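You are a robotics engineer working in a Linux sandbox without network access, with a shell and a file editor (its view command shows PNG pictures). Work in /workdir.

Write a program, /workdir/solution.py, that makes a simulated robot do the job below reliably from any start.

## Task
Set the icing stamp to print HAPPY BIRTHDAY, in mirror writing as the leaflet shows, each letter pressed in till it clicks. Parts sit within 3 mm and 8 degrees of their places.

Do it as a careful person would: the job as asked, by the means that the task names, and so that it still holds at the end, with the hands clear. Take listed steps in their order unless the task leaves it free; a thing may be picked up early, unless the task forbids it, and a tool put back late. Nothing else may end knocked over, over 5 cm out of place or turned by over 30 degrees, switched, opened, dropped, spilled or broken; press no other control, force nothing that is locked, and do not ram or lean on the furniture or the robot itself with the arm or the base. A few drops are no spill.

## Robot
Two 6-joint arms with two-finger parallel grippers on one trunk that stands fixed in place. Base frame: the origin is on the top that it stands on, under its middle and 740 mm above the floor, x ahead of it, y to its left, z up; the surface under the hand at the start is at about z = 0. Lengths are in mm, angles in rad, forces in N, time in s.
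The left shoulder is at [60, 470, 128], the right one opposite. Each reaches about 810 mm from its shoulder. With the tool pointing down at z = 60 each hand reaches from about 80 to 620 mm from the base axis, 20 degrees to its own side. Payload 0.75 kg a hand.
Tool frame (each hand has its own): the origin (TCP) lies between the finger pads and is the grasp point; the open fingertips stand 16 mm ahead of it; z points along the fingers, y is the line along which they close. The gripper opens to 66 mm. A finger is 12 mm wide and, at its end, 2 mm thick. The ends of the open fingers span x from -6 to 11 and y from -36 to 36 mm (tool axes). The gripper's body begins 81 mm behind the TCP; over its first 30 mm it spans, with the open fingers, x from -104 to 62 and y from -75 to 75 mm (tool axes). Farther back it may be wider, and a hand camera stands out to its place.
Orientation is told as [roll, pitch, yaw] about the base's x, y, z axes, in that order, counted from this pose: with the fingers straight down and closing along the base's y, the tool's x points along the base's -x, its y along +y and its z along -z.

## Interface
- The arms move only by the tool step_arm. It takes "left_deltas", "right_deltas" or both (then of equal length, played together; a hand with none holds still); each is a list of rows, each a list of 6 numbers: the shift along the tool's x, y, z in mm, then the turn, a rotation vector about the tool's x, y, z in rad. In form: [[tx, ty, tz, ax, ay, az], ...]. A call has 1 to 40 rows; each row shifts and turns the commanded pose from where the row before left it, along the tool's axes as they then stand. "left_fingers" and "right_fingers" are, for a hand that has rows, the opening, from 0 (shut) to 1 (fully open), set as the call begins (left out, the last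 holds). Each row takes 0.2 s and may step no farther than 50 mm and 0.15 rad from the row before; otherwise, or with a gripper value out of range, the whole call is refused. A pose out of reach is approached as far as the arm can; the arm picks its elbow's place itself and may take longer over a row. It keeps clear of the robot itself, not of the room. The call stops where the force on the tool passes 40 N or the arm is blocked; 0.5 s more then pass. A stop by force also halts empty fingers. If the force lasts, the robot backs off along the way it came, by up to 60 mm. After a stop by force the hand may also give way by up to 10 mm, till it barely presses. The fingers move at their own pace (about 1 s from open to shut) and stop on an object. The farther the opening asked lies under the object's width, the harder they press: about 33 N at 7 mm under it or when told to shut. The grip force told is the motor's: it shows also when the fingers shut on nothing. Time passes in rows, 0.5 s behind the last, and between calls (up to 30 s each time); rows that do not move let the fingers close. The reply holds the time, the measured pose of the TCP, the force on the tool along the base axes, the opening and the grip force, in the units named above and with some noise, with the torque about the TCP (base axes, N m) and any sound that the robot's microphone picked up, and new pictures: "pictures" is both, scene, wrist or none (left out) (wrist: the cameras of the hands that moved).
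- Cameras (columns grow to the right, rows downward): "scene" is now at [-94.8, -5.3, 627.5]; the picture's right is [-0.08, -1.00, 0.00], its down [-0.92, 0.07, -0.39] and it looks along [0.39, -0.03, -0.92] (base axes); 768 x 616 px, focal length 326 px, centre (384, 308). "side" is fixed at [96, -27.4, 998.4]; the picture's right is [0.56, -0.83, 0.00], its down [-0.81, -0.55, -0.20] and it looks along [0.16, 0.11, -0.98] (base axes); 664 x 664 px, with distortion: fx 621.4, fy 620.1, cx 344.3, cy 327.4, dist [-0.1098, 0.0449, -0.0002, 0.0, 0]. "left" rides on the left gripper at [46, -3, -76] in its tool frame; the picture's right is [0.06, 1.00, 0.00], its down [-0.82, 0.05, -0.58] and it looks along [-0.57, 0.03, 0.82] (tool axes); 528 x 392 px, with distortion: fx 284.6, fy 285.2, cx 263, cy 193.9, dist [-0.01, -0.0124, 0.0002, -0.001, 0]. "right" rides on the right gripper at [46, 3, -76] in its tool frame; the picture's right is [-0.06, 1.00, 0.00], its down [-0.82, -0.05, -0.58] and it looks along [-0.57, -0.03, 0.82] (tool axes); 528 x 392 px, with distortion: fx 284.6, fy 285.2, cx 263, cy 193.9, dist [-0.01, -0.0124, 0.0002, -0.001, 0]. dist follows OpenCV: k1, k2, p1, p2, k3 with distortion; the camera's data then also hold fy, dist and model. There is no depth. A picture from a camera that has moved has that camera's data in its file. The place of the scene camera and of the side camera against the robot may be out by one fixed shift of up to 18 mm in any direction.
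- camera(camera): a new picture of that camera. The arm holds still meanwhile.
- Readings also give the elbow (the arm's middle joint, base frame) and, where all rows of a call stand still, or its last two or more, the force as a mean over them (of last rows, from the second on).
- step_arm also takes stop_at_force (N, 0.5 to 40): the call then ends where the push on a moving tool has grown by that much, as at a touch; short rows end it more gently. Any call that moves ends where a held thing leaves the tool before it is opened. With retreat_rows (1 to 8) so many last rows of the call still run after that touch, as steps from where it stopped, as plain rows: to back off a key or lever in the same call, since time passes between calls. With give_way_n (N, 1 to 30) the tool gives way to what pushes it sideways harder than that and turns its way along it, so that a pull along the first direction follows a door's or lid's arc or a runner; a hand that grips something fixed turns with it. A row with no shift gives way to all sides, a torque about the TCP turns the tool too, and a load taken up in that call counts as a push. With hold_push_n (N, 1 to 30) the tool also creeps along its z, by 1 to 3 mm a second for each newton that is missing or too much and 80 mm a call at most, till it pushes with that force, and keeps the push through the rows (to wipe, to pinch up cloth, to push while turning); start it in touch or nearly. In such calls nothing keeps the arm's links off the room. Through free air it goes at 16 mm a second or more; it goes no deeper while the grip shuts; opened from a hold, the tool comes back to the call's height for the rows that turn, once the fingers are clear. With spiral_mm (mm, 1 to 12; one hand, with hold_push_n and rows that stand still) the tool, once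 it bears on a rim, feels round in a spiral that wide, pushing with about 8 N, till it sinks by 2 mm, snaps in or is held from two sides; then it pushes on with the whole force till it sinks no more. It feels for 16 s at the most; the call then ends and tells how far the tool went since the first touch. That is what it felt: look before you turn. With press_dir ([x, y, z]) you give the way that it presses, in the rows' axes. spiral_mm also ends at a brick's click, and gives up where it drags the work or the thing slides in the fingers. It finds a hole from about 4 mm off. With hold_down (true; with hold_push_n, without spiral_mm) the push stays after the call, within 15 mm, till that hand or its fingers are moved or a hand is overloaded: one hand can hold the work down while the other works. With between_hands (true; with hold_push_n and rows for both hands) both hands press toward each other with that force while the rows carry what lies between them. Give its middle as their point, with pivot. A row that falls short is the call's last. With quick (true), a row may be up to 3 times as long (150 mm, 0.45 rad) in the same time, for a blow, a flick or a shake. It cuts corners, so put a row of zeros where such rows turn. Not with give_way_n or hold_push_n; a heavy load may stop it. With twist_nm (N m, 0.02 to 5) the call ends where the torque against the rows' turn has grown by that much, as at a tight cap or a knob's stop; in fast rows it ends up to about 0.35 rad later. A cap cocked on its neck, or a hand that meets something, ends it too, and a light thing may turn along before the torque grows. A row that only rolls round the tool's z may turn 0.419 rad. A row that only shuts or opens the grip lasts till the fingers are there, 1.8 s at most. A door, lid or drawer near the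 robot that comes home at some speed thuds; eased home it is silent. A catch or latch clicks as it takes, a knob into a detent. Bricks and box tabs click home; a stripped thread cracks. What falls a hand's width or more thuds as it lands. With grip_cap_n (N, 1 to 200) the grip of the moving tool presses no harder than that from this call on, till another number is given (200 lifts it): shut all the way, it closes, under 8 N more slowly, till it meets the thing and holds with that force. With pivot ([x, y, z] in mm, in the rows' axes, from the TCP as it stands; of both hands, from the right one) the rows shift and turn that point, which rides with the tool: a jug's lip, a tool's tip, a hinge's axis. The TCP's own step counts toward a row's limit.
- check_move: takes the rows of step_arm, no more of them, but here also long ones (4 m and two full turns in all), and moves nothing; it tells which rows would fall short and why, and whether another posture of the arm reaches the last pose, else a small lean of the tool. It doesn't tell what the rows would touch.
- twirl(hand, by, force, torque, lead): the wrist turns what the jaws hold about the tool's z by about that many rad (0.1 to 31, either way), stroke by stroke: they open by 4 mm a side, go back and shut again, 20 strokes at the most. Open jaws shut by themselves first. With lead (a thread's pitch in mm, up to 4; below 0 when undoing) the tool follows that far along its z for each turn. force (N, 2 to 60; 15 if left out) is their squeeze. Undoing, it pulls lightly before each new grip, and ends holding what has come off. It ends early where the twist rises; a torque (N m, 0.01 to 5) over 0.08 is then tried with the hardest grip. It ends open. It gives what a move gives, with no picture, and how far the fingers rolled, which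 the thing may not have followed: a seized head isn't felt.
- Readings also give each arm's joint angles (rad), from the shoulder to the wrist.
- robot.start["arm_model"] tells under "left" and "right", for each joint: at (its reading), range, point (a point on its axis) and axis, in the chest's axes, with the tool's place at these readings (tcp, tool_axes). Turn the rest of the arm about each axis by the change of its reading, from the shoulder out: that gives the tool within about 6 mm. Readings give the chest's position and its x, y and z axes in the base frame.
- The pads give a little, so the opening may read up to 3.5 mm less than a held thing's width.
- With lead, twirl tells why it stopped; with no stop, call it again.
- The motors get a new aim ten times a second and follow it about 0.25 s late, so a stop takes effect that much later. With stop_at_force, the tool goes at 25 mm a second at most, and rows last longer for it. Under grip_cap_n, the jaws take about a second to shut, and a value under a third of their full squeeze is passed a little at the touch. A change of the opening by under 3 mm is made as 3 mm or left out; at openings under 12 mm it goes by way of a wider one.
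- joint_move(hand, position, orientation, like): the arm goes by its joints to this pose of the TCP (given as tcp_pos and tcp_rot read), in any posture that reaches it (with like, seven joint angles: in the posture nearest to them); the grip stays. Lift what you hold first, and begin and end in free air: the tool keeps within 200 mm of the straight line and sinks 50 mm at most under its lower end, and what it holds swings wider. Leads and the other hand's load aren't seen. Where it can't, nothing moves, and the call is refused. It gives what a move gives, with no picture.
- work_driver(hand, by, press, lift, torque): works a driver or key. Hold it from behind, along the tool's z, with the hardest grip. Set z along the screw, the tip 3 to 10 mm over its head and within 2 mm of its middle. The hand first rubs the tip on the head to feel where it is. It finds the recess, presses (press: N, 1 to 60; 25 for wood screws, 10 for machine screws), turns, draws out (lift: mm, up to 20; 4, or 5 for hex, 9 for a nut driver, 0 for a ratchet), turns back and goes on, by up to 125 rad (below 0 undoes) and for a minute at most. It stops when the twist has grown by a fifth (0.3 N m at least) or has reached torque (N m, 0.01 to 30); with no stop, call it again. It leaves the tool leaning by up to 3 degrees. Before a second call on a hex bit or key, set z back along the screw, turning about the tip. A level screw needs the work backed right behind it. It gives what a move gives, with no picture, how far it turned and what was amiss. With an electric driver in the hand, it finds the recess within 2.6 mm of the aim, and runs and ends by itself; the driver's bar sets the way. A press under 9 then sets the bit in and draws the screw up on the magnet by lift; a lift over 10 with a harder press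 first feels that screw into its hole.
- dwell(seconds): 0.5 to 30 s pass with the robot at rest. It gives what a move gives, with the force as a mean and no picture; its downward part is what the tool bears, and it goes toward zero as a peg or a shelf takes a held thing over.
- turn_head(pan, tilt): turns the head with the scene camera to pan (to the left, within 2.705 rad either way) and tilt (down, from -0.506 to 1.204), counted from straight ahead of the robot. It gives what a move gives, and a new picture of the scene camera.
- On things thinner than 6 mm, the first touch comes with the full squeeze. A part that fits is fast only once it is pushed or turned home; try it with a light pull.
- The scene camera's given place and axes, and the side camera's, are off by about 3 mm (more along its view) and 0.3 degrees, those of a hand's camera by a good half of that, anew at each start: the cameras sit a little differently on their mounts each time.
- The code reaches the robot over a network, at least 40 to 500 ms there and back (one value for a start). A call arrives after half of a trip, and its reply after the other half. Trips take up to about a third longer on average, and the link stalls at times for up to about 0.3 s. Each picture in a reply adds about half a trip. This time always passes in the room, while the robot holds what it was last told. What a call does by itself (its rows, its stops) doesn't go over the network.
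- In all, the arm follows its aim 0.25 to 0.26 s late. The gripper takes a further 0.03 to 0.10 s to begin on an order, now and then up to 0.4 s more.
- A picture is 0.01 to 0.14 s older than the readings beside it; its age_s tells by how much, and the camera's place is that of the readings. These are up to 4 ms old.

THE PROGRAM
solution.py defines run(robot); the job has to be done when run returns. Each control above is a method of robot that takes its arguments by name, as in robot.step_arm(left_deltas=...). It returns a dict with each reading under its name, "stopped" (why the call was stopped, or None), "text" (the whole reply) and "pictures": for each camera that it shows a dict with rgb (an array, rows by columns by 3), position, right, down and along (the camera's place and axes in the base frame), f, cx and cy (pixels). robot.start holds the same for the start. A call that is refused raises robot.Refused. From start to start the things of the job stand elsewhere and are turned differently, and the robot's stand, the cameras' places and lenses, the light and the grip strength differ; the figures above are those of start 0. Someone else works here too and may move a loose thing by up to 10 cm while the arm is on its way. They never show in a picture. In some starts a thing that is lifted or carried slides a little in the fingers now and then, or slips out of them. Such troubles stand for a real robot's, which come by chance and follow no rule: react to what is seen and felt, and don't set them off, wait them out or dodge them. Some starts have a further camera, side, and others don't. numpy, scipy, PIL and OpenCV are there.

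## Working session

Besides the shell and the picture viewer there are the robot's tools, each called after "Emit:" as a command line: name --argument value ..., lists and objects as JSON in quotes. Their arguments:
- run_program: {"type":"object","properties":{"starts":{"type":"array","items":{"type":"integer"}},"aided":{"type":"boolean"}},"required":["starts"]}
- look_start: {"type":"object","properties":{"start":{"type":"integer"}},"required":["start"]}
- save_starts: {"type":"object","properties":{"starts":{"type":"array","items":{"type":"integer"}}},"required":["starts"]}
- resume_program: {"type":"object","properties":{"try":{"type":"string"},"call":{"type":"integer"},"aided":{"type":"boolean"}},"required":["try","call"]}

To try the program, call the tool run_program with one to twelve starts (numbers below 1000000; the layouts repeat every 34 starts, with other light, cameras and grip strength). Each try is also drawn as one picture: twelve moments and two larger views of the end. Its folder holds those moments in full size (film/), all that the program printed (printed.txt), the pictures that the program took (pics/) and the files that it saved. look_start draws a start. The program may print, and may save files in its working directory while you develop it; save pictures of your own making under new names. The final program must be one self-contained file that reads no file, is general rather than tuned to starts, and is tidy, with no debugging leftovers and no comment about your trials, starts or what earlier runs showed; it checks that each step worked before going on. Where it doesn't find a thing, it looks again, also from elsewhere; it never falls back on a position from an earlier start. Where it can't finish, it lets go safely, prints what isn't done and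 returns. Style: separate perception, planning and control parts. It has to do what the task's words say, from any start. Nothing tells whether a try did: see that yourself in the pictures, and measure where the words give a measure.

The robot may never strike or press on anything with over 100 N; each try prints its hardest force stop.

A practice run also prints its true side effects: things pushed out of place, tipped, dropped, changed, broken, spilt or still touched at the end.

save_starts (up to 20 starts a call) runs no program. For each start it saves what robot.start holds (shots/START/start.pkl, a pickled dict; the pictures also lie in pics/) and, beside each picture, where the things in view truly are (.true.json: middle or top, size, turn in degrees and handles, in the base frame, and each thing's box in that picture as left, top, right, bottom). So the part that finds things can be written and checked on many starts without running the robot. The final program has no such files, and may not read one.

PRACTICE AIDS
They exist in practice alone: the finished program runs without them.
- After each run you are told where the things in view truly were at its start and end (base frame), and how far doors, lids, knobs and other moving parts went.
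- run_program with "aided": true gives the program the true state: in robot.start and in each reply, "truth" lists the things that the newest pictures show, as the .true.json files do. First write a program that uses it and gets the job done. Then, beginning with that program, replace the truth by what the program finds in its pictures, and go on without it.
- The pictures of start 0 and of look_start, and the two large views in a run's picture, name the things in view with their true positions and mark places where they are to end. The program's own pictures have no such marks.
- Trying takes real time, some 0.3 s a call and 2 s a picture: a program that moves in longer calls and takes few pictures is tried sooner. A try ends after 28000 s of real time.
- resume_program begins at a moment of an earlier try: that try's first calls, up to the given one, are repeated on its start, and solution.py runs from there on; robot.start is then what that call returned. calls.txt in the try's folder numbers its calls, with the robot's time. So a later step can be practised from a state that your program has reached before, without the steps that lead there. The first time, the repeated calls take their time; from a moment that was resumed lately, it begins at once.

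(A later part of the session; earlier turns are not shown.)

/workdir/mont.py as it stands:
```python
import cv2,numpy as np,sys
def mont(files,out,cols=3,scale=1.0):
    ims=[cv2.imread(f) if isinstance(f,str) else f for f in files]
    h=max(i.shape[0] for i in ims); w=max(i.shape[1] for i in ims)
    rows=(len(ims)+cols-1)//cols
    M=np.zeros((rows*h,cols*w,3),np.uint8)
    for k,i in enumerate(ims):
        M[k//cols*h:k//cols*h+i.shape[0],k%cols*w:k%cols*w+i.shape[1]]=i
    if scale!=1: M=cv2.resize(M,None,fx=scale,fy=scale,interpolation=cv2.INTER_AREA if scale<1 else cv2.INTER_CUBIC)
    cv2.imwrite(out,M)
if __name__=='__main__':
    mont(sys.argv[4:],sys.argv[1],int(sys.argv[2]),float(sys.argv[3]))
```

Emit:
run_program --starts '[4,22,9,15,17,6,1,2]' --aided true

```text
start 4: the program ran to its end; ended at 1527 s after 749 calls; force stops 0; side effects: none; picture: runs/013_start4/film.png
truly, at the start (base frame, mm): icing stamp middle [314.0, 130.0, 17.0], turned -172.0 degrees; h-letter tile middle [248.0, 305.0, 8.0], turned -67.0 degrees; a-letter tile middle [382.0, 384.0, 8.0], turned -147.0 degrees; p-letter tile middle [316.0, -54.0, 8.0], turned -96.0 degrees; p-letter tile middle [328.0, 304.0, 8.0], turned 155.0 degrees; y-letter tile middle [411.0, -36.0, 8.0], turned -84.0 degrees; b-letter tile middle [454.0, 184.0, 8.0], turned -71.0 degrees; i-letter tile middle [186.0, -66.0, 8.0], turned 99.0 degrees; r-letter tile middle [420.0, 287.0, 8.0], turned 66.0 degrees; t-letter tile middle [194.0, 258.0, 8.0], turned -46.0 degrees; h-letter tile middle [297.0, -101.0, 8.0], turned -78.0 degrees; d-letter tile middle [162.0, 63.0, 8.0], turned 41.0 degrees; a-letter tile middle [455.0, 119.0, 8.0], turned 38.0 degrees; y-letter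 tile middle [88.0, 48.0, 8.0], turned -102.0 degrees; v-letter tile middle [227.0, 0.0, 11.0], turned 93.0 degrees; l-letter tile middle [354.0, -54.0, 11.0], turned -97.0 degrees
truly, at the end (base frame, mm): icing stamp middle [315.0, 131.0, 17.0], turned -173.0 degrees; h-letter tile middle [273.0, 101.0, 37.0], turned -173.0 degrees; a-letter tile middle [370.0, 161.0, 37.0], turned -173.0 degrees; p-letter tile middle [318.0, 107.0, 37.0], turned -173.0 degrees; p-letter tile middle [341.0, 110.0, 37.0], turned -174.0 degrees; y-letter tile middle [364.0, 112.0, 37.0], turned -173.0 degrees; b-letter tile middle [233.0, 145.0, 37.0], turned -173.0 degrees; i-letter tile middle [255.0, 148.0, 37.0], turned 6.0 degrees; r-letter tile middle [278.0, 150.0, 37.0], turned -173.0 degrees; t-letter tile middle [301.0, 153.0, 37.0], turned -173.0 degrees; h-letter tile middle [324.0, 156.0, 37.0], turned 7.0 degrees; d-letter tile middle [347.0, 159.0, 37.0], turned -174.0 degrees; a-letter tile middle [295.0, 104.0, 37.0], turned -173.0 degrees; y-letter tile middle [392.0, 164.0, 37.0], turned -173.0 degrees; roller handle middle [335.0, -460.0, 103.0], turned -90.0 degrees; e-letter tile middle [288.0, 354.0, 11.0], turned 85.0 degrees
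Setback: no tile is to be made out at [446. 143.].
Setback: a tile is not where it was.
Setback: no tile is to be made out at [313. -55.].
Done: every letter of HAPPY BIRTHDAY has clicked into its socket.
seated 13 prints 4

start 22: the program ran to its end; ended at 2117 s after 957 calls; force stops 1, the hardest at 58 N; side effects: none; picture: runs/013_start22/film.png
truly, at the start (base frame, mm): icing stamp middle [263.0, 194.0, 17.0], turned -96.0 degrees; h-letter tile middle [148.0, 185.0, 8.0], turned 97.0 degrees; a-letter tile middle [329.0, 478.0, 8.0], turned -123.0 degrees; p-letter tile middle [393.0, -8.0, 8.0], turned -78.0 degrees; p-letter tile middle [347.0, 422.0, 8.0], turned 26.0 degrees; y-letter tile middle [380.0, 146.0, 8.0], turned 159.0 degrees; b-letter tile middle [59.0, 239.0, 8.0], turned 81.0 degrees; i-letter tile middle [300.0, 371.0, 8.0], turned 175.0 degrees; r-letter tile middle [92.0, 193.0, 8.0], turned -152.0 degrees; t-letter tile middle [380.0, 331.0, 8.0], turned -147.0 degrees; h-letter tile middle [107.0, -42.0, 8.0], turned -46.0 degrees; d-letter tile middle [199.0, 509.0, 8.0], turned 49.0 degrees; a-letter tile middle [89.0, 128.0, 8.0], turned 164.0 degrees; y-letter tile middle [392.0, 249.0, 8.0], turned -56.0 degrees; leaflet middle [539.0, -410.0, 133.0], turned -90.0 degrees; roller handle middle [285.0, -410.0, 103.0], turned -90.0 degrees
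truly, at the end (base frame, mm): icing stamp middle [259.0, 197.0, 17.0], turned -96.0 degrees; h-letter tile middle [278.0, 149.0, 37.0], turned 85.0 degrees; a-letter tile middle [241.0, 257.0, 37.0], turned -95.0 degrees; p-letter tile middle [283.0, 195.0, 37.0], turned -96.0 degrees; p-letter tile middle [285.0, 217.0, 37.0], turned -96.0 degrees; y-letter tile middle [287.0, 240.0, 37.0], turned -95.0 degrees; b-letter tile middle [226.0, 120.0, 37.0], turned -96.0 degrees; i-letter tile middle [229.0, 143.0, 37.0], turned 85.0 degrees; r-letter tile middle [231.0, 165.0, 37.0], turned -96.0 degrees; t-letter tile middle [234.0, 188.0, 37.0], turned -95.0 degrees; h-letter tile middle [236.0, 211.0, 37.0], turned -96.0 degrees; d-letter tile middle [354.0, 326.0, 8.0], turned 62.0 degrees; a-letter tile middle [280.0, 172.0, 37.0], turned -96.0 degrees; y-letter tile middle [243.0, 280.0, 37.0], turned -96.0 degrees; roller handle middle [285.0, -410.0, 103.0], turned -90.0 degrees; e-letter tile middle [238.0, 404.0, 11.0], turned 85.0 degrees
Setback: the fingers shut to 0 mm.
Setback: the left arm was stopped: stopped in row 29 (left hand): the arm was blocked (arm near the robot's body); the commanded pose is now the measured one.
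Setback: the left arm was stopped: stopped in row 11 (left hand): the force on the tool passed its limit at 58 N (the readings are from after the stop); the commanded pose is now the measured one.
Setback: no tile is to be made out at [239. 564.].
Setback: no tile is to be made out at [211. 589.].
Setback: no tile is to be made out at [182. 258.].
seated 12 prints 22

start 9: the program ran to its end; ended at 1508 s after 751 calls; force stops 0; side effects: none; picture: runs/013_start9/film.png
truly, at the start (base frame, mm): icing stamp middle [271.0, 186.0, 17.0], turned 132.0 degrees; h-letter tile middle [494.0, 112.0, 8.0], turned -139.0 degrees; a-letter tile middle [305.0, 348.0, 8.0], turned -3.0 degrees; p-letter tile middle [572.0, -102.0, 8.0], turned -96.0 degrees; p-letter tile middle [470.0, 248.0, 8.0], turned 144.0 degrees; y-letter tile middle [253.0, 4.0, 8.0], turned -37.0 degrees; b-letter tile middle [480.0, -21.0, 8.0], turned 169.0 degrees; i-letter tile middle [542.0, -44.0, 8.0], turned -125.0 degrees; r-letter tile middle [446.0, 161.0, 8.0], turned 43.0 degrees; t-letter tile middle [215.0, 483.0, 8.0], turned 58.0 degrees; h-letter tile middle [357.0, 11.0, 8.0], turned 176.0 degrees; d-letter tile middle [250.0, 437.0, 8.0], turned -165.0 degrees; a-letter tile middle [517.0, 474.0, 8.0], turned -120.0 degrees; y-letter tile middle [415.0, 226.0, 8.0], turned -146.0 degrees; roller handle middle [385.0, -410.0, 103.0], turned -90.0 degrees; zigzag ring middle [356.0, -538.0, 5.0], turned 90.0 degrees
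truly, at the end (base frame, mm): icing stamp middle [271.0, 187.0, 17.0], turned 131.0 degrees; h-letter tile middle [297.0, 194.0, 37.0], turned -49.0 degrees; a-letter tile middle [238.0, 188.0, 37.0], turned 132.0 degrees; p-letter tile middle [268.0, 154.0, 37.0], turned 131.0 degrees; p-letter tile middle [253.0, 171.0, 37.0], turned 132.0 degrees; y-letter tile middle [284.0, 137.0, 37.0], turned 131.0 degrees; b-letter tile middle [236.0, 263.0, 37.0], turned 132.0 degrees; i-letter tile middle [251.0, 246.0, 37.0], turned 131.0 degrees; r-letter tile middle [267.0, 229.0, 37.0], turned 131.0 degrees; t-letter tile middle [282.0, 211.0, 37.0], turned 131.0 degrees; h-letter tile middle [223.0, 206.0, 37.0], turned -49.0 degrees; d-letter tile middle [312.0, 177.0, 37.0], turned 131.0 degrees; a-letter tile middle [327.0, 160.0, 37.0], turned 132.0 degrees; y-letter tile middle [342.0, 142.0, 37.0], turned 131.0 degrees; roller handle middle [385.0, -410.0, 103.0], turned -90.0 degrees; e-letter tile middle [338.0, 404.0, 11.0], turned 85.0 degrees
Setback: no tile is to be made out at [418. 227.].
Done: every letter of HAPPY BIRTHDAY has clicked into its socket.
seated 13 prints 2

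start 15: the program ran to its end; ended at 1459 s after 705 calls; force stops 0; side effects: none; picture: runs/013_start15/film.png
truly, at the start (base frame, mm): icing stamp middle [185.0, 280.0, 17.0], turned -19.0 degrees; h-letter tile middle [304.0, 90.0, 8.0], turned 177.0 degrees; a-letter tile middle [422.0, 449.0, 8.0], turned -57.0 degrees; p-letter tile middle [347.0, 220.0, 8.0], turned -11.0 degrees; p-letter tile middle [357.0, 107.0, 8.0], turned 102.0 degrees; y-letter tile middle [457.0, 123.0, 8.0], turned 4.0 degrees; b-letter tile middle [581.0, -143.0, 8.0], turned 83.0 degrees; i-letter tile middle [262.0, -40.0, 8.0], turned -74.0 degrees; r-letter tile middle [315.0, 46.0, 8.0], turned -84.0 degrees; t-letter tile middle [283.0, 387.0, 8.0], turned -77.0 degrees; h-letter tile middle [307.0, 154.0, 8.0], turned -167.0 degrees; d-letter tile middle [396.0, 349.0, 8.0], turned 82.0 degrees; a-letter tile middle [137.0, 33.0, 8.0], turned 171.0 degrees; y-letter tile middle [421.0, 24.0, 8.0], turned 167.0 degrees; roller handle middle [385.0, -460.0, 103.0], turned -90.0 degrees; zigzag ring middle [356.0, -588.0, 5.0], turned 90.0 degrees
truly, at the end (base frame, mm): icing stamp middle [181.0, 294.0, 17.0], turned -14.0 degrees; h-letter tile middle [164.0, 274.0, 37.0], turned 166.0 degrees; a-letter tile middle [119.0, 285.0, 37.0], turned -15.0 degrees; p-letter tile middle [187.0, 317.0, 37.0], turned -15.0 degrees; p-letter tile middle [164.0, 323.0, 37.0], turned -14.0 degrees; y-letter tile middle [142.0, 329.0, 37.0], turned -14.0 degrees; b-letter tile middle [253.0, 251.0, 37.0], turned -15.0 degrees; i-letter tile middle [231.0, 257.0, 37.0], turned 166.0 degrees; r-letter tile middle [208.0, 262.0, 37.0], turned -15.0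 degrees; t-letter tile middle [186.0, 268.0, 37.0], turned -15.0 degrees; h-letter tile middle [231.0, 306.0, 37.0], turned -14.0 degrees; d-letter tile middle [142.0, 279.0, 37.0], turned -14.0 degrees; a-letter tile middle [209.0, 312.0, 37.0], turned -14.0 degrees; y-letter tile middle [97.0, 291.0, 37.0], turned -14.0 degrees; roller handle middle [385.0, -460.0, 103.0], turned -90.0 degrees; e-letter tile middle [338.0, 354.0, 11.0], turned 85.0 degrees
Setback: a tile is not where it was.
Setback: no tile is to be made out at [304.  93.].
Setback: no tile is to be made out at [668. 592.].
Done: every letter of HAPPY BIRTHDAY has clicked into its socket.
seated 13 prints 4

start 17: the program ran to its end; ended at 1504 s after 709 calls; force stops 0; side effects: none; picture: runs/013_start17/film.png
truly, at the start (base frame, mm): icing stamp middle [173.0, 124.0, 17.0], turned -139.0 degrees; h-letter tile middle [103.0, 312.0, 8.0], turned -38.0 degrees; a-letter tile middle [384.0, 182.0, 8.0], turned -47.0 degrees; p-letter tile middle [348.0, 134.0, 8.0], turned -3.0 degrees; p-letter tile middle [336.0, 437.0, 8.0], turned 109.0 degrees; y-letter tile middle [330.0, 5.0, 8.0], turned 132.0 degrees; b-letter tile middle [367.0, 50.0, 8.0], turned 27.0 degrees; i-letter tile middle [105.0, -19.0, 8.0], turned -97.0 degrees; r-letter tile middle [188.0, 472.0, 8.0], turned -148.0 degrees; t-letter tile middle [193.0, 311.0, 8.0], turned -105.0 degrees; h-letter tile middle [336.0, 212.0, 8.0], turned 56.0 degrees; d-letter tile middle [189.0, 256.0, 8.0], turned 98.0 degrees; a-letter tile middle [348.0, 343.0, 8.0], turned -44.0 degrees; y-letter tile middle [431.0, 181.0, 8.0], turned 51.0 degrees; roller handle middle [335.0, -460.0, 103.0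], turned -90.0 degrees; leaflet middle [589.0, -460.0, 133.0], turned -90.0 degrees
truly, at the end (base frame, mm): icing stamp middle [172.0, 131.0, 17.0], turned -138.0 degrees; h-letter tile middle [165.0, 156.0, 37.0], turned 41.0 degrees; a-letter tile middle [171.0, 98.0, 37.0], turned -138.0 degrees; p-letter tile middle [188.0, 113.0, 37.0], turned -139.0 degrees; p-letter tile middle [206.0, 128.0, 37.0], turned -139.0 degrees; y-letter tile middle [223.0, 144.0, 37.0], turned -139.0 degrees; b-letter tile middle [96.0, 95.0, 37.0], turned -139.0 degrees; i-letter tile middle [114.0, 110.0, 37.0], turned 42.0 degrees; r-letter tile middle [131.0, 126.0, 37.0], turned -139.0 degrees; t-letter tile middle [148.0, 141.0, 37.0], turned -140.0 degrees; h-letter tile middle [154.0, 82.0, 37.0], turned 41.0 degrees; d-letter tile middle [182.0, 172.0, 37.0], turned -139.0 degrees; a-letter tile middle [199.0, 187.0, 37.0], turned -139.0 degrees; y-letter tile middle [216.0, 203.0, 37.0], turned -139.0 degrees; roller handle middle [335.0, -460.0, 103.0], turned -90.0 degrees; e-letter tile middle [288.0, 354.0, 11.0], turned 85.0 degrees
Setback: no tile is to be made out at [187. 258.].
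Setback: the left arm has no clear path.
Setback: the left arm has no clear path.
Setback: the left arm has no clear path.
Done: every letter of HAPPY BIRTHDAY has clicked into its socket.
seated 13 prints 5

start 6: the program ran to its end; ended at 1565 s after 731 calls; force stops 0; side effects: none; picture: runs/013_start6/film.png
truly, at the start (base frame, mm): icing stamp middle [314.0, 160.0, 17.0], turned -101.0 degrees; h-letter tile middle [191.0, 385.0, 8.0], turned -56.0 degrees; a-letter tile middle [444.0, 308.0, 8.0], turned 55.0 degrees; p-letter tile middle [409.0, -101.0, 8.0], turned 1.0 degrees; p-letter tile middle [434.0, 184.0, 8.0], turned -25.0 degrees; y-letter tile middle [456.0, 39.0, 8.0], turned -27.0 degrees; b-letter tile middle [595.0, -128.0, 8.0], turned 70.0 degrees; i-letter tile middle [213.0, 91.0, 8.0], turned 118.0 degrees; r-letter tile middle [237.0, 367.0, 8.0], turned 99.0 degrees; t-letter tile middle [191.0, 183.0, 8.0], turned -159.0 degrees; h-letter tile middle [357.0, -45.0, 8.0], turned -107.0 degrees; d-letter tile middle [399.0, 363.0, 8.0], turned -134.0 degrees; a-letter tile middle [384.0, 437.0, 8.0], turned 178.0 degrees; y-letter tile middle [460.0, 112.0, 8.0], turned 170.0 degrees; l-letter tile middle [404.0, -54.0, 11.0], turned -97.0 degrees; v-letter tile middle [277.0, 0.0, 11.0], turned 93.0 degrees
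truly, at the end (base frame, mm): icing stamp middle [316.0, 160.0, 17.0], turned -101.0 degrees; h-letter tile middle [294.0, 176.0, 37.0], turned 80.0 degrees; a-letter tile middle [335.0, 132.0, 37.0], turned -101.0 degrees; p-letter tile middle [344.0, 178.0, 37.0], turned -100.0 degrees; p-letter tile middle [339.0, 155.0, 37.0], turned -101.0 degrees; y-letter tile middle [348.0, 200.0, 37.0], turned -100.0 degrees; b-letter tile middle [277.0, 85.0, 37.0], turned -101.0 degrees; i-letter tile middle [281.0, 108.0, 37.0], turned 79.0 degrees; r-letter tile middle [285.0, 130.0, 37.0], turned -101.0 degrees; t-letter tile middle [290.0, 153.0, 37.0], turned -100.0 degrees; h-letter tile middle [330.0, 110.0, 37.0], turned 79.0 degrees; d-letter tile middle [299.0, 198.0, 37.0], turned -101.0 degrees; a-letter tile middle [303.0, 221.0, 37.0], turned -100.0 degrees; y-letter tile middle [307.0, 243.0, 37.0], turned -100.0 degrees; roller handle middle [385.0, -460.0, 103.0], turned -90.0 degrees; e-letter tile middle [338.0, 354.0, 11.0], turned 85.0 degrees
Setback: the tile is not to be seen in the fingers.
Done: every letter of HAPPY BIRTHDAY has clicked into its socket.
seated 13 prints 2

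start 1: the program ran to its end; ended at 992 s after 474 calls; force stops 10, the hardest at 59 N; side effects: stamp tile13 is still touched; picture: runs/013_start1/film.png
truly, at the start (base frame, mm): icing stamp middle [263.0, 199.0, 17.0], turned -104.0 degrees; h-letter tile middle [113.0, 169.0, 8.0], turned 28.0 degrees; a-letter tile middle [380.0, 26.0, 8.0], turned 50.0 degrees; p-letter tile middle [83.0, 84.0, 8.0], turned -10.0 degrees; p-letter tile middle [373.0, 144.0, 8.0], turned -30.0 degrees; y-letter tile middle [214.0, -161.0, 8.0], turned 153.0 degrees; b-letter tile middle [141.0, -86.0, 8.0], turned 19.0 degrees; i-letter tile middle [72.0, -1.0, 8.0], turned 106.0 degrees; r-letter tile middle [16.0, 253.0, 8.0], turned 95.0 degrees; t-letter tile middle [163.0, 224.0, 8.0], turned 168.0 degrees; h-letter tile middle [55.0, 163.0, 8.0], turned 22.0 degrees; d-letter tile middle [236.0, 58.0, 8.0], turned -9.0 degrees; a-letter tile middle [139.0, 322.0, 8.0], turned 18.0 degrees; y-letter tile middle [372.0, -68.0, 8.0], turned -93.0 degrees; leaflet middle [539.0, -460.0, 133.0], turned -90.0 degrees; roller handle middle [285.0, -460.0, 103.0], turned -90.0 degrees
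truly, at the end (base frame, mm): icing stamp middle [263.0, 201.0, 17.0], turned -104.0 degrees; h-letter tile middle [275.0, 150.0, 37.0], turned 77.0 degrees; a-letter tile middle [348.0, 69.0, 11.0], turned -130.0 degrees; p-letter tile middle [291.0, 217.0, 37.0], turned -103.0 degrees; p-letter tile middle [286.0, 195.0, 37.0], turned -104.0 degrees; y-letter tile middle [214.0, -161.0, 8.0], turned 153.0 degrees; b-letter tile middle [141.0, -86.0, 8.0], turned 19.0 degrees; i-letter tile middle [69.0, 1.0, 11.0], turned -75.0 degrees; r-letter tile middle [94.0, 88.0, 11.0], turned -56.0 degrees; t-letter tile middle [163.0, 193.0, 11.0], turned -152.0 degrees; h-letter tile middle [94.0, 157.0, 11.0], turned 52.0 degrees; d-letter tile middle [256.0, 36.0, 11.0], turned 172.0 degrees; a-letter tile middle [281.0, 173.0, 37.0], turned -103.0 degrees; y-letter tile middle [348.0, 137.0, 10.0], turned 68.0 degrees; leaflet middle [539.0, 150.0, 133.0], turned -90.0 degrees; l-letter tile middle [304.0, -54.0, 11.0], turned -97.0 degrees
Setback: the fingers shut to 0 mm.
Setback: the fingers shut to 0 mm.
Setback: the fingers shut to 15 mm.
Setback: the left arm was stopped: stopped in row 7 (left hand): the force on the tool passed its limit at 40 N (the readings are from after the stop); the commanded pose is now the measured one.
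Setback: the left arm was stopped: stopped in row 3 (left hand): the force on the tool passed its limit at 46 N (the readings are from after the stop); the commanded pose is now the measured one.
Setback: the left arm was stopped: stopped in row 3 (left hand): the force on the tool passed its limit at 47 N (the readings are from after the stop); the commanded pose is now the measured one.
seated 4 prints 22

start 2: the program ran to its end; ended at 1254 s after 516 calls; force stops 0; side effects: none; picture: runs/013_start2/film.png
truly, at the start (base frame, mm): icing stamp middle [327.0, 183.0, 17.0], turned -102.0 degrees; h-letter tile middle [168.0, 162.0, 8.0], turned -12.0 degrees; a-letter tile middle [134.0, 101.0, 8.0], turned 92.0 degrees; p-letter tile middle [378.0, 25.0, 8.0], turned -26.0 degrees; p-letter tile middle [412.0, 326.0, 8.0], turned -77.0 degrees; y-letter tile middle [256.0, -109.0, 8.0], turned 32.0 degrees; b-letter tile middle [395.0, -119.0, 8.0], turned 93.0 degrees; i-letter tile middle [185.0, -65.0, 8.0], turned 173.0 degrees; r-letter tile middle [227.0, 162.0, 8.0], turned -162.0 degrees; t-letter tile middle [535.0, 404.0, 8.0], turned 80.0 degrees; h-letter tile middle [453.0, 59.0, 8.0], turned -62.0 degrees; d-letter tile middle [447.0, 146.0, 8.0], turned -131.0 degrees; a-letter tile middle [203.0, 60.0, 8.0], turned 88.0 degrees; y-letter tile middle [287.0, -34.0, 8.0], turned -90.0 degrees; l-letter tile middle [354.0, -54.0, 11.0], turned -97.0 degrees; v-letter tile middle [227.0, 0.0, 11.0], turned 93.0 degrees
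truly, at the end (base frame, mm): icing stamp middle [317.0, 189.0, 17.0], turned -101.0 degrees; h-letter tile middle [332.0, 139.0, 37.0], turned 79.0 degrees; a-letter tile middle [136.0, 96.0, 11.0], turned 152.0 degrees; p-letter tile middle [341.0, 184.0, 37.0], turned -101.0 degrees; p-letter tile middle [345.0, 207.0, 37.0], turned -100.0 degrees; y-letter tile middle [256.0, -109.0, 8.0], turned 32.0 degrees; b-letter tile middle [395.0, -119.0, 8.0], turned 93.0 degrees; i-letter tile middle [154.0, -17.0, 11.0], turned -8.0 degrees; r-letter tile middle [227.0, 219.0, 11.0], turned -161.0 degrees; t-letter tile middle [533.0, 475.0, 8.0], turned 114.0 degrees; h-letter tile middle [426.0, 78.0, 11.0], turned 88.0 degrees; d-letter tile middle [427.0, 149.0, 11.0], turned 81.0 degrees; a-letter tile middle [336.0, 162.0, 37.0], turned -100.0 degrees; y-letter tile middle [350.0, 230.0, 37.0], turned -102.0 degrees; e-letter tile middle [288.0, 354.0, 11.0], turned 85.0 degrees; roller handle middle [335.0, -460.0, 103.0], turned -90.0 degrees
Setback: no tile is to be made out at [208.  72.].
Setback: a tile is not where it was.
Setback: a tile is not where it was.
Setback: the left arm has no clear path.
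Setback: the left arm has no clear path.
Setback: the left arm has no clear path.
seated 5 prints 34
```

```bash
cd /workdir && for s in 22 1 2; do echo "=== $s"; n=$(grep -n "PRINT" runs/013_start$s/trace.txt | head -1 | cut -d: -f1); grep "PRINT" runs/013_start$s/trace.txt | cut -c1-110 | awk '{k=$0; sub(/^\[[0-9]+\] /,"",k); if(k!=p) print; p=k}' | head -24; done
```

```text
=== 22
[615] PRINT Setback: the fingers shut to 0 mm.
[618] PRINT Setback: the left arm was stopped: stopped in row 29 (left hand): the arm was blocked (arm near th
[621] PRINT Setback: the left arm was stopped: stopped in row 11 (left hand): the force on the tool passed its
[628] PRINT Setback: no tile is to be made out at [239. 564.].
[635] PRINT Setback: no tile is to be made out at [211. 589.].
[815] PRINT Setback: no tile is to be made out at [182. 258.].
[821] PRINT Setback: no tile is to be made out at [189. 121.].
[827] PRINT Setback: no tile is to be made out at [326. 283.].
[833] PRINT Setback: no tile is to be made out at [195.  80.].
[839] PRINT Setback: no tile is to be made out at [403. 169.].
[845] PRINT Setback: no tile is to be made out at [403. 106.].
[855] PRINT Setback: no tile is to be made out at [143.  10.].
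[861] PRINT Setback: no tile is to be made out at [50. 48.].
[867] PRINT Setback: no tile is to be made out at [402. 423.].
[873] PRINT Setback: no tile is to be made out at [408. -43.].
[879] PRINT Setback: no tile is to be made out at [ 69. -52.].
[885] PRINT Setback: no tile is to be made out at [ 294. -123.].
[892] PRINT Setback: no tile is to be made out at [476. 457.].
[899] PRINT Setback: no tile is to be made out at [ 385. -120.].
[901] PRINT Setback: no tile is to be made out at [ 576. -103.].
[906] PRINT Setback: no tile is to be made out at [ -21. -241.].
[957] PRINT Not done: letter 11, D, has no tile that could be found and taken.
=== 1
[415] PRINT Setback: the fingers shut to 0 mm.
[444] PRINT Setback: the fingers shut to 15 mm.
[464] PRINT Setback: the left arm was stopped: stopped in row 7 (left hand): the force on the tool passed its 
[465] PRINT Setback: the left arm was stopped: stopped in row 3 (left hand): the force on the tool passed its 
[474] PRINT Not done: letter 5, Y, is not set.
[474] PRINT Not done: letter 6, B, is not set.
[474] PRINT Not done: letter 7, I, is not set.
[474] PRINT Not done: letter 8, R, is not set.
[474] PRINT Not done: letter 9, T, is not set.
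[474] PRINT Not done: letter 10, H, is not set.
[474] PRINT Not done: letter 11, D, is not set.
[474] PRINT Not done: letter 12, A, is not set.
[474] PRINT Not done: letter 13, Y, is not set.
=== 2
[227] PRINT Setback: no tile is to be made out at [208.  72.].
[483] PRINT Setback: a tile is not where it was.
[494] PRINT Setback: the left arm has no clear path.
[505] PRINT Setback: the left arm was stopped: stopped in row 5 (left hand): the arm was blocked (forearm on s
[506] PRINT Setback: the left arm has no clear path.
[507] PRINT Setback: the left arm was stopped: stopped in row 4 (left hand): the arm was blocked (forearm on s
[508] PRINT Setback: the left arm was stopped: stopped in row 2 (left hand): the arm was blocked; the commande
[509] PRINT Setback: the left arm has no clear path.
[510] PRINT Setback: the left arm was stopped: stopped in row 3 (left hand): the arm was blocked (forearm on s
[511] PRINT Setback: the left arm has no clear path.
[512] PRINT Setback: the left arm was stopped: stopped in row 3 (left hand): the arm was blocked (forearm on s
[513] PRINT Setback: the left arm was stopped: stopped in row 2 (left hand): the arm was blocked (hand on the 
[516] PRINT Not done: letter 6, B, is not set.
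[516] PRINT Not done: letter 7, I, is not set.
[516] PRINT Not done: letter 8, R, is not set.
[516] PRINT Not done: letter 9, T, is not set.
[516] PRINT Not done: letter 10, H, is not set.
[516] PRINT Not done: letter 11, D, is not set.
[516] PRINT Not done: letter 12, A, is not set.
[516] PRINT Not done: letter 13, Y, is not set.
```

```bash
cd /workdir && f=runs/013_start22/trace.txt; n=$(grep -n "PRINT" $f | head -1 | cut -d: -f1); sed -n "$((n-8)),$((n+26))p" $f | cut -c1-190
```

```text
[605]    carry tile (49, 49) [ 0.8 -1.  -0.  -3.1  2.5  0.4]
[605]    read A
[607]    inspect rest (21, 28) [-3.4 -1.4  7.9]
[607]    evidence [21.2 -8.6 -9.6 -9.3]
[607] move [194.6 506.6] None ('left', 3.4, 's', array([352., 324.]))
[609]    take tile (22, 28) [ 0.4 -0.3 -1.   0.3  0.8  0.6]
[611]      settle (1.5,) 2 [-0.2  0.4 -0.6 -0.1 -0.1 -1. ]
[613]      settle (1.5,) 2 [ 0.2  0.1 -0.4  0.4  1.2 13.1]
[615] PRINT Setback: the fingers shut to 0 mm.
[617] spots 6 [] [445.1 201.4] [ 444.6 -410.8] stamp [258.6 197.3]
[618]    reply stopped in row 29 (left hand): the arm was blocked (arm near the robot's body); the commanded pose is now the measured one ['stops so far: 1']
[618] PRINT Setback: the left arm was stopped: stopped in row 29 (left hand): the arm was blocked (arm near the robot's body); the commanded pose is now the measured one.
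[619]    reply None ['stops so far: 1']
[620]    reply None ['stops so far: 1']
[620] spots 8 [[195, 507], [239, 564], [211, 589]] [445.1 201.4] [ 444.6 -410.8] stamp [258.6 197.3]
[621]    reply stopped in row 11 (left hand): the force on the tool passed its limit at 58 N (the readings are from after the stop); the commanded pose is now the measured one ['stops so far
[621] PRINT Setback: the left arm was stopped: stopped in row 11 (left hand): the force on the tool passed its limit at 58 N (the readings are from after the stop); the commanded pose is now
[622]    reply None ['stops so far: 2, the hardest at 58 N']
[623]    reply None ['stops so far: 2, the hardest at 58 N']
[624]    reply None ['stops so far: 2, the hardest at 58 N']
[624] spots 8 [[195, 507], [239, 564], [211, 589]] [445.2 201.4] [ 444.6 -410.8] stamp [258.6 197.3]
[625]    reply None ['stops so far: 2, the hardest at 58 N']
[626]    reply None ['stops so far: 2, the hardest at 58 N']
[626]    inspect rest None 
[627]    reply None ['stops so far: 2, the hardest at 58 N']
[628]    reply None ['stops so far: 2, the hardest at 58 N']
[628]    inspect rest None 
[628] PRINT Setback: no tile is to be made out at [239. 564.].
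[629]    reply None ['stops so far: 2, the hardest at 58 N']
[630]    reply None ['stops so far: 2, the hardest at 58 N']
[630] spots 7 [[195, 507], [211, 589]] [445.2 201.4] [ 444.6 -410.8] stamp [258.6 197.3]
[631]    reply None ['stops so far: 2, the hardest at 58 N']
[632]    reply None ['stops so far: 2, the hardest at 58 N']
[632]    inspect rest None 
[633]    reply None ['stops so far: 2, the hardest at 58 N']
```

```bash
cd /workdir && f=runs/013_start1/trace.txt; n=$(grep -n "PRINT" $f | head -1 | cut -d: -f1); sed -n "$((n-8)),$((n+44))p" $f | cut -c1-170; echo ======; f=runs/013_start2/trace.txt; n=$(grep -n "^\[483\] PRINT" $f | head -1 | cut -d: -f1); sed -n "$((n-8)),$((n+50))p" $f | grep -v "reply None\|no clear path" | cut -c1-210
```

```text
[401]    evidence [78.2 -7.5  0.  -6. ]
[401]    read L
[403]    inspect rest (24, 28) [-2.7  0.3  7.8]
[403]    evidence [-8.7  1.3 -9.5 -9.7]
[403] move [75.8  1.8] None ('left', 5.6, 's', array([118.,   0.]))
[405]    take tile (27, 28) [ 0.2  0.   0.8  0.5 -0.3  0.6]
[411]      settle (1.5,) 6 [ 0.   0.1 -0.3  1.5  0.7 -1.3]
[413]      settle (1.5,) 2 [-0.2  0.1 -0.4  2.6 -4.9 23.3]
[415] PRINT Setback: the fingers shut to 0 mm.
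[417] spots 12 [[219, -158], [145, -85], [376, -66]] [448.9 154.4] [ 450.8 -458. ] stamp [265.8 203.2]
[419]    inspect rest (40, 49) [ 0.8 -0.8  8.1]
[419]    evidence [-14.6  27.7  -7.6  -7.6]
[419] move [77.   0.7] None ('left', 7.0, 's', array([118.,   0.]))
[422]    take tile (23, 28) [ 0.2  0.1 -0.7 -0.8  0.8  0.3]
[428]      settle (1.5,) 6 [ 0.8  0.1  0.3  0.3 -0.8 -0.5]
[430]      settle (1.5,) 2 [ 0.4  0.   0.3  1.4 -4.5 18.9]
[432] PRINT Setback: the fingers shut to 0 mm.
[434] spots 12 [[219, -158], [145, -85], [376, -66]] [448.9 154.3] [ 450.8 -458. ] stamp [265.8 203.2]
[436]    inspect rest (47, 49) [1.5 1.  8.9]
[436]    evidence [-28.1  -9.2  -4.2 -11.2]
[436] move [77.8  2.6] None ('left', 12.9, 's', array([118.,   0.]))
[438]    take tile (41, 49) [ 0.1 -0.7 -1.8  0.4 -0.2  0.3]
[440]      settle (1.5,) 2 [ 0.2 -0.4  0.5  0.6  0.4 -0.6]
[442]      settle (1.5,) 2 [ 0.7 -0.4 -0.8 -2.5  2.4 -4.5]
[444] PRINT Setback: the fingers shut to 15 mm.
[446] spots 12 [[219, -158], [145, -85], [376, -66]] [448.9 154.3] [ 450.8 -458. ] stamp [265.8 203.2]
[448]    inspect rest (46, 49) [ 0.1 -0.1  8.7]
[448]    evidence [ 46.3 -15.1  -5.7  -8.1]
[448] move [376.6 -66.1] None ('left', 16.8, 's', array([388., 126.]))
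[450]    take tile (48, 53) [-0.9 -0.3  1.  -1.   0.9  0.2]
[456]      settle (1.5,) 6 [ 0.1  0.2 -0.7 -0.1 -1.5  2.6]
[458]      settle (1.5,) 2 [-0.2  0.2  0.8  2.6  0.1  0.6]
[463]      settle (2.0,) 2 [ -0.7   4.3   0.  -37.8  17.6 -12.2]
[464]    reply stopped in row 7 (left hand): the force on the tool passed its limit at 40 N (the readings are from after the stop); the commanded pose is now the measured
[464] PRINT Setback: the left arm was stopped: stopped in row 7 (left hand): the force on the tool passed its limit at 40 N (the readings are from after the stop); the co
[465]    reply stopped in row 3 (left hand): the force on the tool passed its limit at 46 N (the readings are from after the stop); the commanded pose is now the measured
[465] PRINT Setback: the left arm was stopped: stopped in row 3 (left hand): the force on the tool passed its limit at 46 N (the readings are from after the stop); the co
[466]    reply stopped in row 3 (left hand): the force on the tool passed its limit at 47 N (the readings are from after the stop); the commanded pose is now the measured
[466] PRINT Setback: the left arm was stopped: stopped in row 3 (left hand): the force on the tool passed its limit at 47 N (the readings are from after the stop); the co
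[467]    reply stopped in row 3 (left hand): the force on the tool passed its limit at 46 N (the readings are from after the stop); the commanded pose is now the measured
[467] PRINT Setback: the left arm was stopped: stopped in row 3 (left hand): the force on the tool passed its limit at 46 N (the readings are from after the stop); the co
[468]    reply stopped in row 3 (left hand): the force on the tool passed its limit at 59 N (the readings are from after the stop); the commanded pose is now the measured
[468] PRINT Setback: the left arm was stopped: stopped in row 3 (left hand): the force on the tool passed its limit at 59 N (the readings are from after the stop); the co
[469]    reply stopped in row 3 (left hand): the force on the tool passed its limit at 46 N (the readings are from after the stop); the commanded pose is now the measured
[469] PRINT Setback: the left arm was stopped: stopped in row 3 (left hand): the force on the tool passed its limit at 46 N (the readings are from after the stop); the co
[470]    reply stopped in row 3 (left hand): the force on the tool passed its limit at 58 N (the readings are from after the stop); the commanded pose is now the measured
[470] PRINT Setback: the left arm was stopped: stopped in row 3 (left hand): the force on the tool passed its limit at 58 N (the readings are from after the stop); the co
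[471]    reply stopped in row 3 (left hand): the force on the tool passed its limit at 52 N (the readings are from after the stop); the commanded pose is now the measured
[471] PRINT Setback: the left arm was stopped: stopped in row 3 (left hand): the force on the tool passed its limit at 52 N (the readings are from after the stop); the co
[472]    reply None ['stops so far: 8, the hardest at 59 N']
[473]    reply stopped in row 3 (left hand): the force on the tool passed its limit at 59 N (the readings are from after the stop); the commanded pose is now the measured
[473] PRINT Setback: the left arm was stopped: stopped in row 3 (left hand): the force on the tool passed its limit at 59 N (the readings are from after the stop); the co
[474]    reply stopped in row 3 (left hand): the force on the tool passed its limit at 54 N (the readings are from after the stop); the commanded pose is now the measured
======
[475]      settle (2.0,) 2 [ 0.4 -0.4 -0.5 -7.1 -4.8 -1.6]
[476]      settle (2.0,) 1 [-0.  -0.  -0.3 -5.1 -2.3 -1.6]
[479]    carry tile (49, 49) [ 0.5 -0.8 -1.  -3.8 -2.  -1.4]
[479]    read I
[481]    inspect rest (23, 25) [-2.   2.9  9.9]
[481]    evidence [-50.1  -8.5   0.1  27.2]
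[481] move [ 251.7 -108.9] None ('left', 56.3, 's', array([298.,  18.]))
[483]    take tile None 
[483] PRINT Setback: a tile is not where it was.
[485] spots 13 [[390, -122], [676, -108], [532, 402], [676, -156]] [491.3 148. ] [ 488.4 -464.3] stamp [313.4 186.4]
[487]    inspect rest (54, 63) [ 1.7 -1.8  9. ]
[487]    evidence [-22.9  -1.2  -7.6 -41.1]
[487] move [ 253.4 -110.6] None ('left', 55.8, 's', array([280.,  36.]))
[490]    take tile None 
[490] PRINT Setback: a tile is not where it was.
[492] spots 14 [[390, -122], [676, -108], [532, 402], [676, -156], [525, 479]] [506.2 250. ] [ 488.4 -464.3] stamp [313.4 186.4]
[494]    inspect rest None 
[505]    reply stopped in row 5 (left hand): the arm was blocked (forearm on something outside); the commanded pose is now the measured one ['the left forearm leant on something, up to 61 N', 'hardest press of 
[505] PRINT Setback: the left arm was stopped: stopped in row 5 (left hand): the arm was blocked (forearm on something outside); the commanded pose is now the measured one.
[507]    reply stopped in row 4 (left hand): the arm was blocked (forearm on something outside); the commanded pose is now the measured one ['the left forearm leant on something, up to 36 N', 'hardest press of 
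[507] PRINT Setback: the left arm was stopped: stopped in row 4 (left hand): the arm was blocked (forearm on something outside); the commanded pose is now the measured one.
[508]    reply stopped in row 2 (left hand): the arm was blocked; the commanded pose is now the measured one ['the left forearm leant on something, up to 21 N', 'hardest press of base, trunk or arm so far: 58 N
[508] PRINT Setback: the left arm was stopped: stopped in row 2 (left hand): the arm was blocked; the commanded pose is now the measured one.
[510]    reply stopped in row 3 (left hand): the arm was blocked (forearm on something outside); the commanded pose is now the measured one ['the left forearm leant on something, up to 45 N', 'hardest press of 
[510] PRINT Setback: the left arm was stopped: stopped in row 3 (left hand): the arm was blocked (forearm on something outside); the commanded pose is now the measured one.
[512]    reply stopped in row 3 (left hand): the arm was blocked (forearm on something outside); the commanded pose is now the measured one ['the left forearm leant on something, up to 29 N', 'hardest press of 
[512] PRINT Setback: the left arm was stopped: stopped in row 3 (left hand): the arm was blocked (forearm on something outside); the commanded pose is now the measured one.
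[513]    reply stopped in row 2 (left hand): the arm was blocked (hand on the robot's body); the commanded pose is now the measured one ['the left forearm leant on something, up to 28 N', 'hardest press of base
[513] PRINT Setback: the left arm was stopped: stopped in row 2 (left hand): the arm was blocked (hand on the robot's body); the commanded pose is now the measured one.
[514]    reply stopped in row 2 (left hand): the arm was blocked (hand on the robot's body); the commanded pose is now the measured one ['the left forearm leant on something, up to 35 N', 'hardest press of base
[514] PRINT Setback: the left arm was stopped: stopped in row 2 (left hand): the arm was blocked (hand on the robot's body); the commanded pose is now the measured one.
[515]    reply stopped in row 2 (left hand): the arm was blocked (hand on the robot's body); the commanded pose is now the measured one ['the left forearm leant on something, up to 23 N', 'hardest press of base
[515] PRINT Setback: the left arm was stopped: stopped in row 2 (left hand): the arm was blocked (hand on the robot's body); the commanded pose is now the measured one.
[516]    reply stopped in row 2 (left hand): the arm was blocked (hand on the robot's body); the commanded pose is now the measured one ['the left forearm leant on something, up to 34 N', 'hardest press of base
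[516] PRINT Setback: the left arm was stopped: stopped in row 2 (left hand): the arm was blocked (hand on the robot's body); the commanded pose is now the measured one.
[516] PRINT Not done: letter 6, B, is not set.
[516] PRINT Not done: letter 7, I, is not set.
[516] PRINT Not done: letter 8, R, is not set.
[516] PRINT Not done: letter 9, T, is not set.
[516] PRINT Not done: letter 10, H, is not set.
[516] PRINT Not done: letter 11, D, is not set.
```

```bash
cd /workdir && ls runs/013_start1/film runs/013_start2/film runs/013_start22/pics | grep -v "left\|right\|json" | tr '\n' ' '; rm -f v/a.png; python mont.py v/a.png 2 1 $(ls runs/013_start1/film/* | tail -1) $(ls runs/013_start2/film/* | tail -1)
```

```text
runs/013_start1/film: 00_0s.png 01_33s.png 02_69s.png 03_103s.png 04_158s.png 05_242s.png 06_336s.png 07_467s.png 08_647s.png 09_763s.png 10_875s.png 11_992s.png  runs/013_start2/film: 00_0s.png 01_41s.png 02_81s.png 03_140s.png 04_219s.png 05_314s.png 06_441s.png 07_609s.png 08_799s.png 09_988s.png 10_1157s.png 11_1254s.png  runs/013_start22/pics: 000_scene.png 000_side.png 004_scene.png 005_scene.png 058_scene.png 673_scene.png 676_scene.png 680_scene.png 686_scene.png 693_scene.png 817_scene.png 818_scene.png 819_scene.png 820_scene.png 821_scene.png 876_scene.png 882_scene.png 888_scene.png 894_scene.png 900_scene.png 906_scene.png 916_scene.png 922_scene.png 928_scene.png 934_scene.png 940_scene.png 946_scene.png 953_scene.png 960_scene.png 961_scene.png 967_scene.png 
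```

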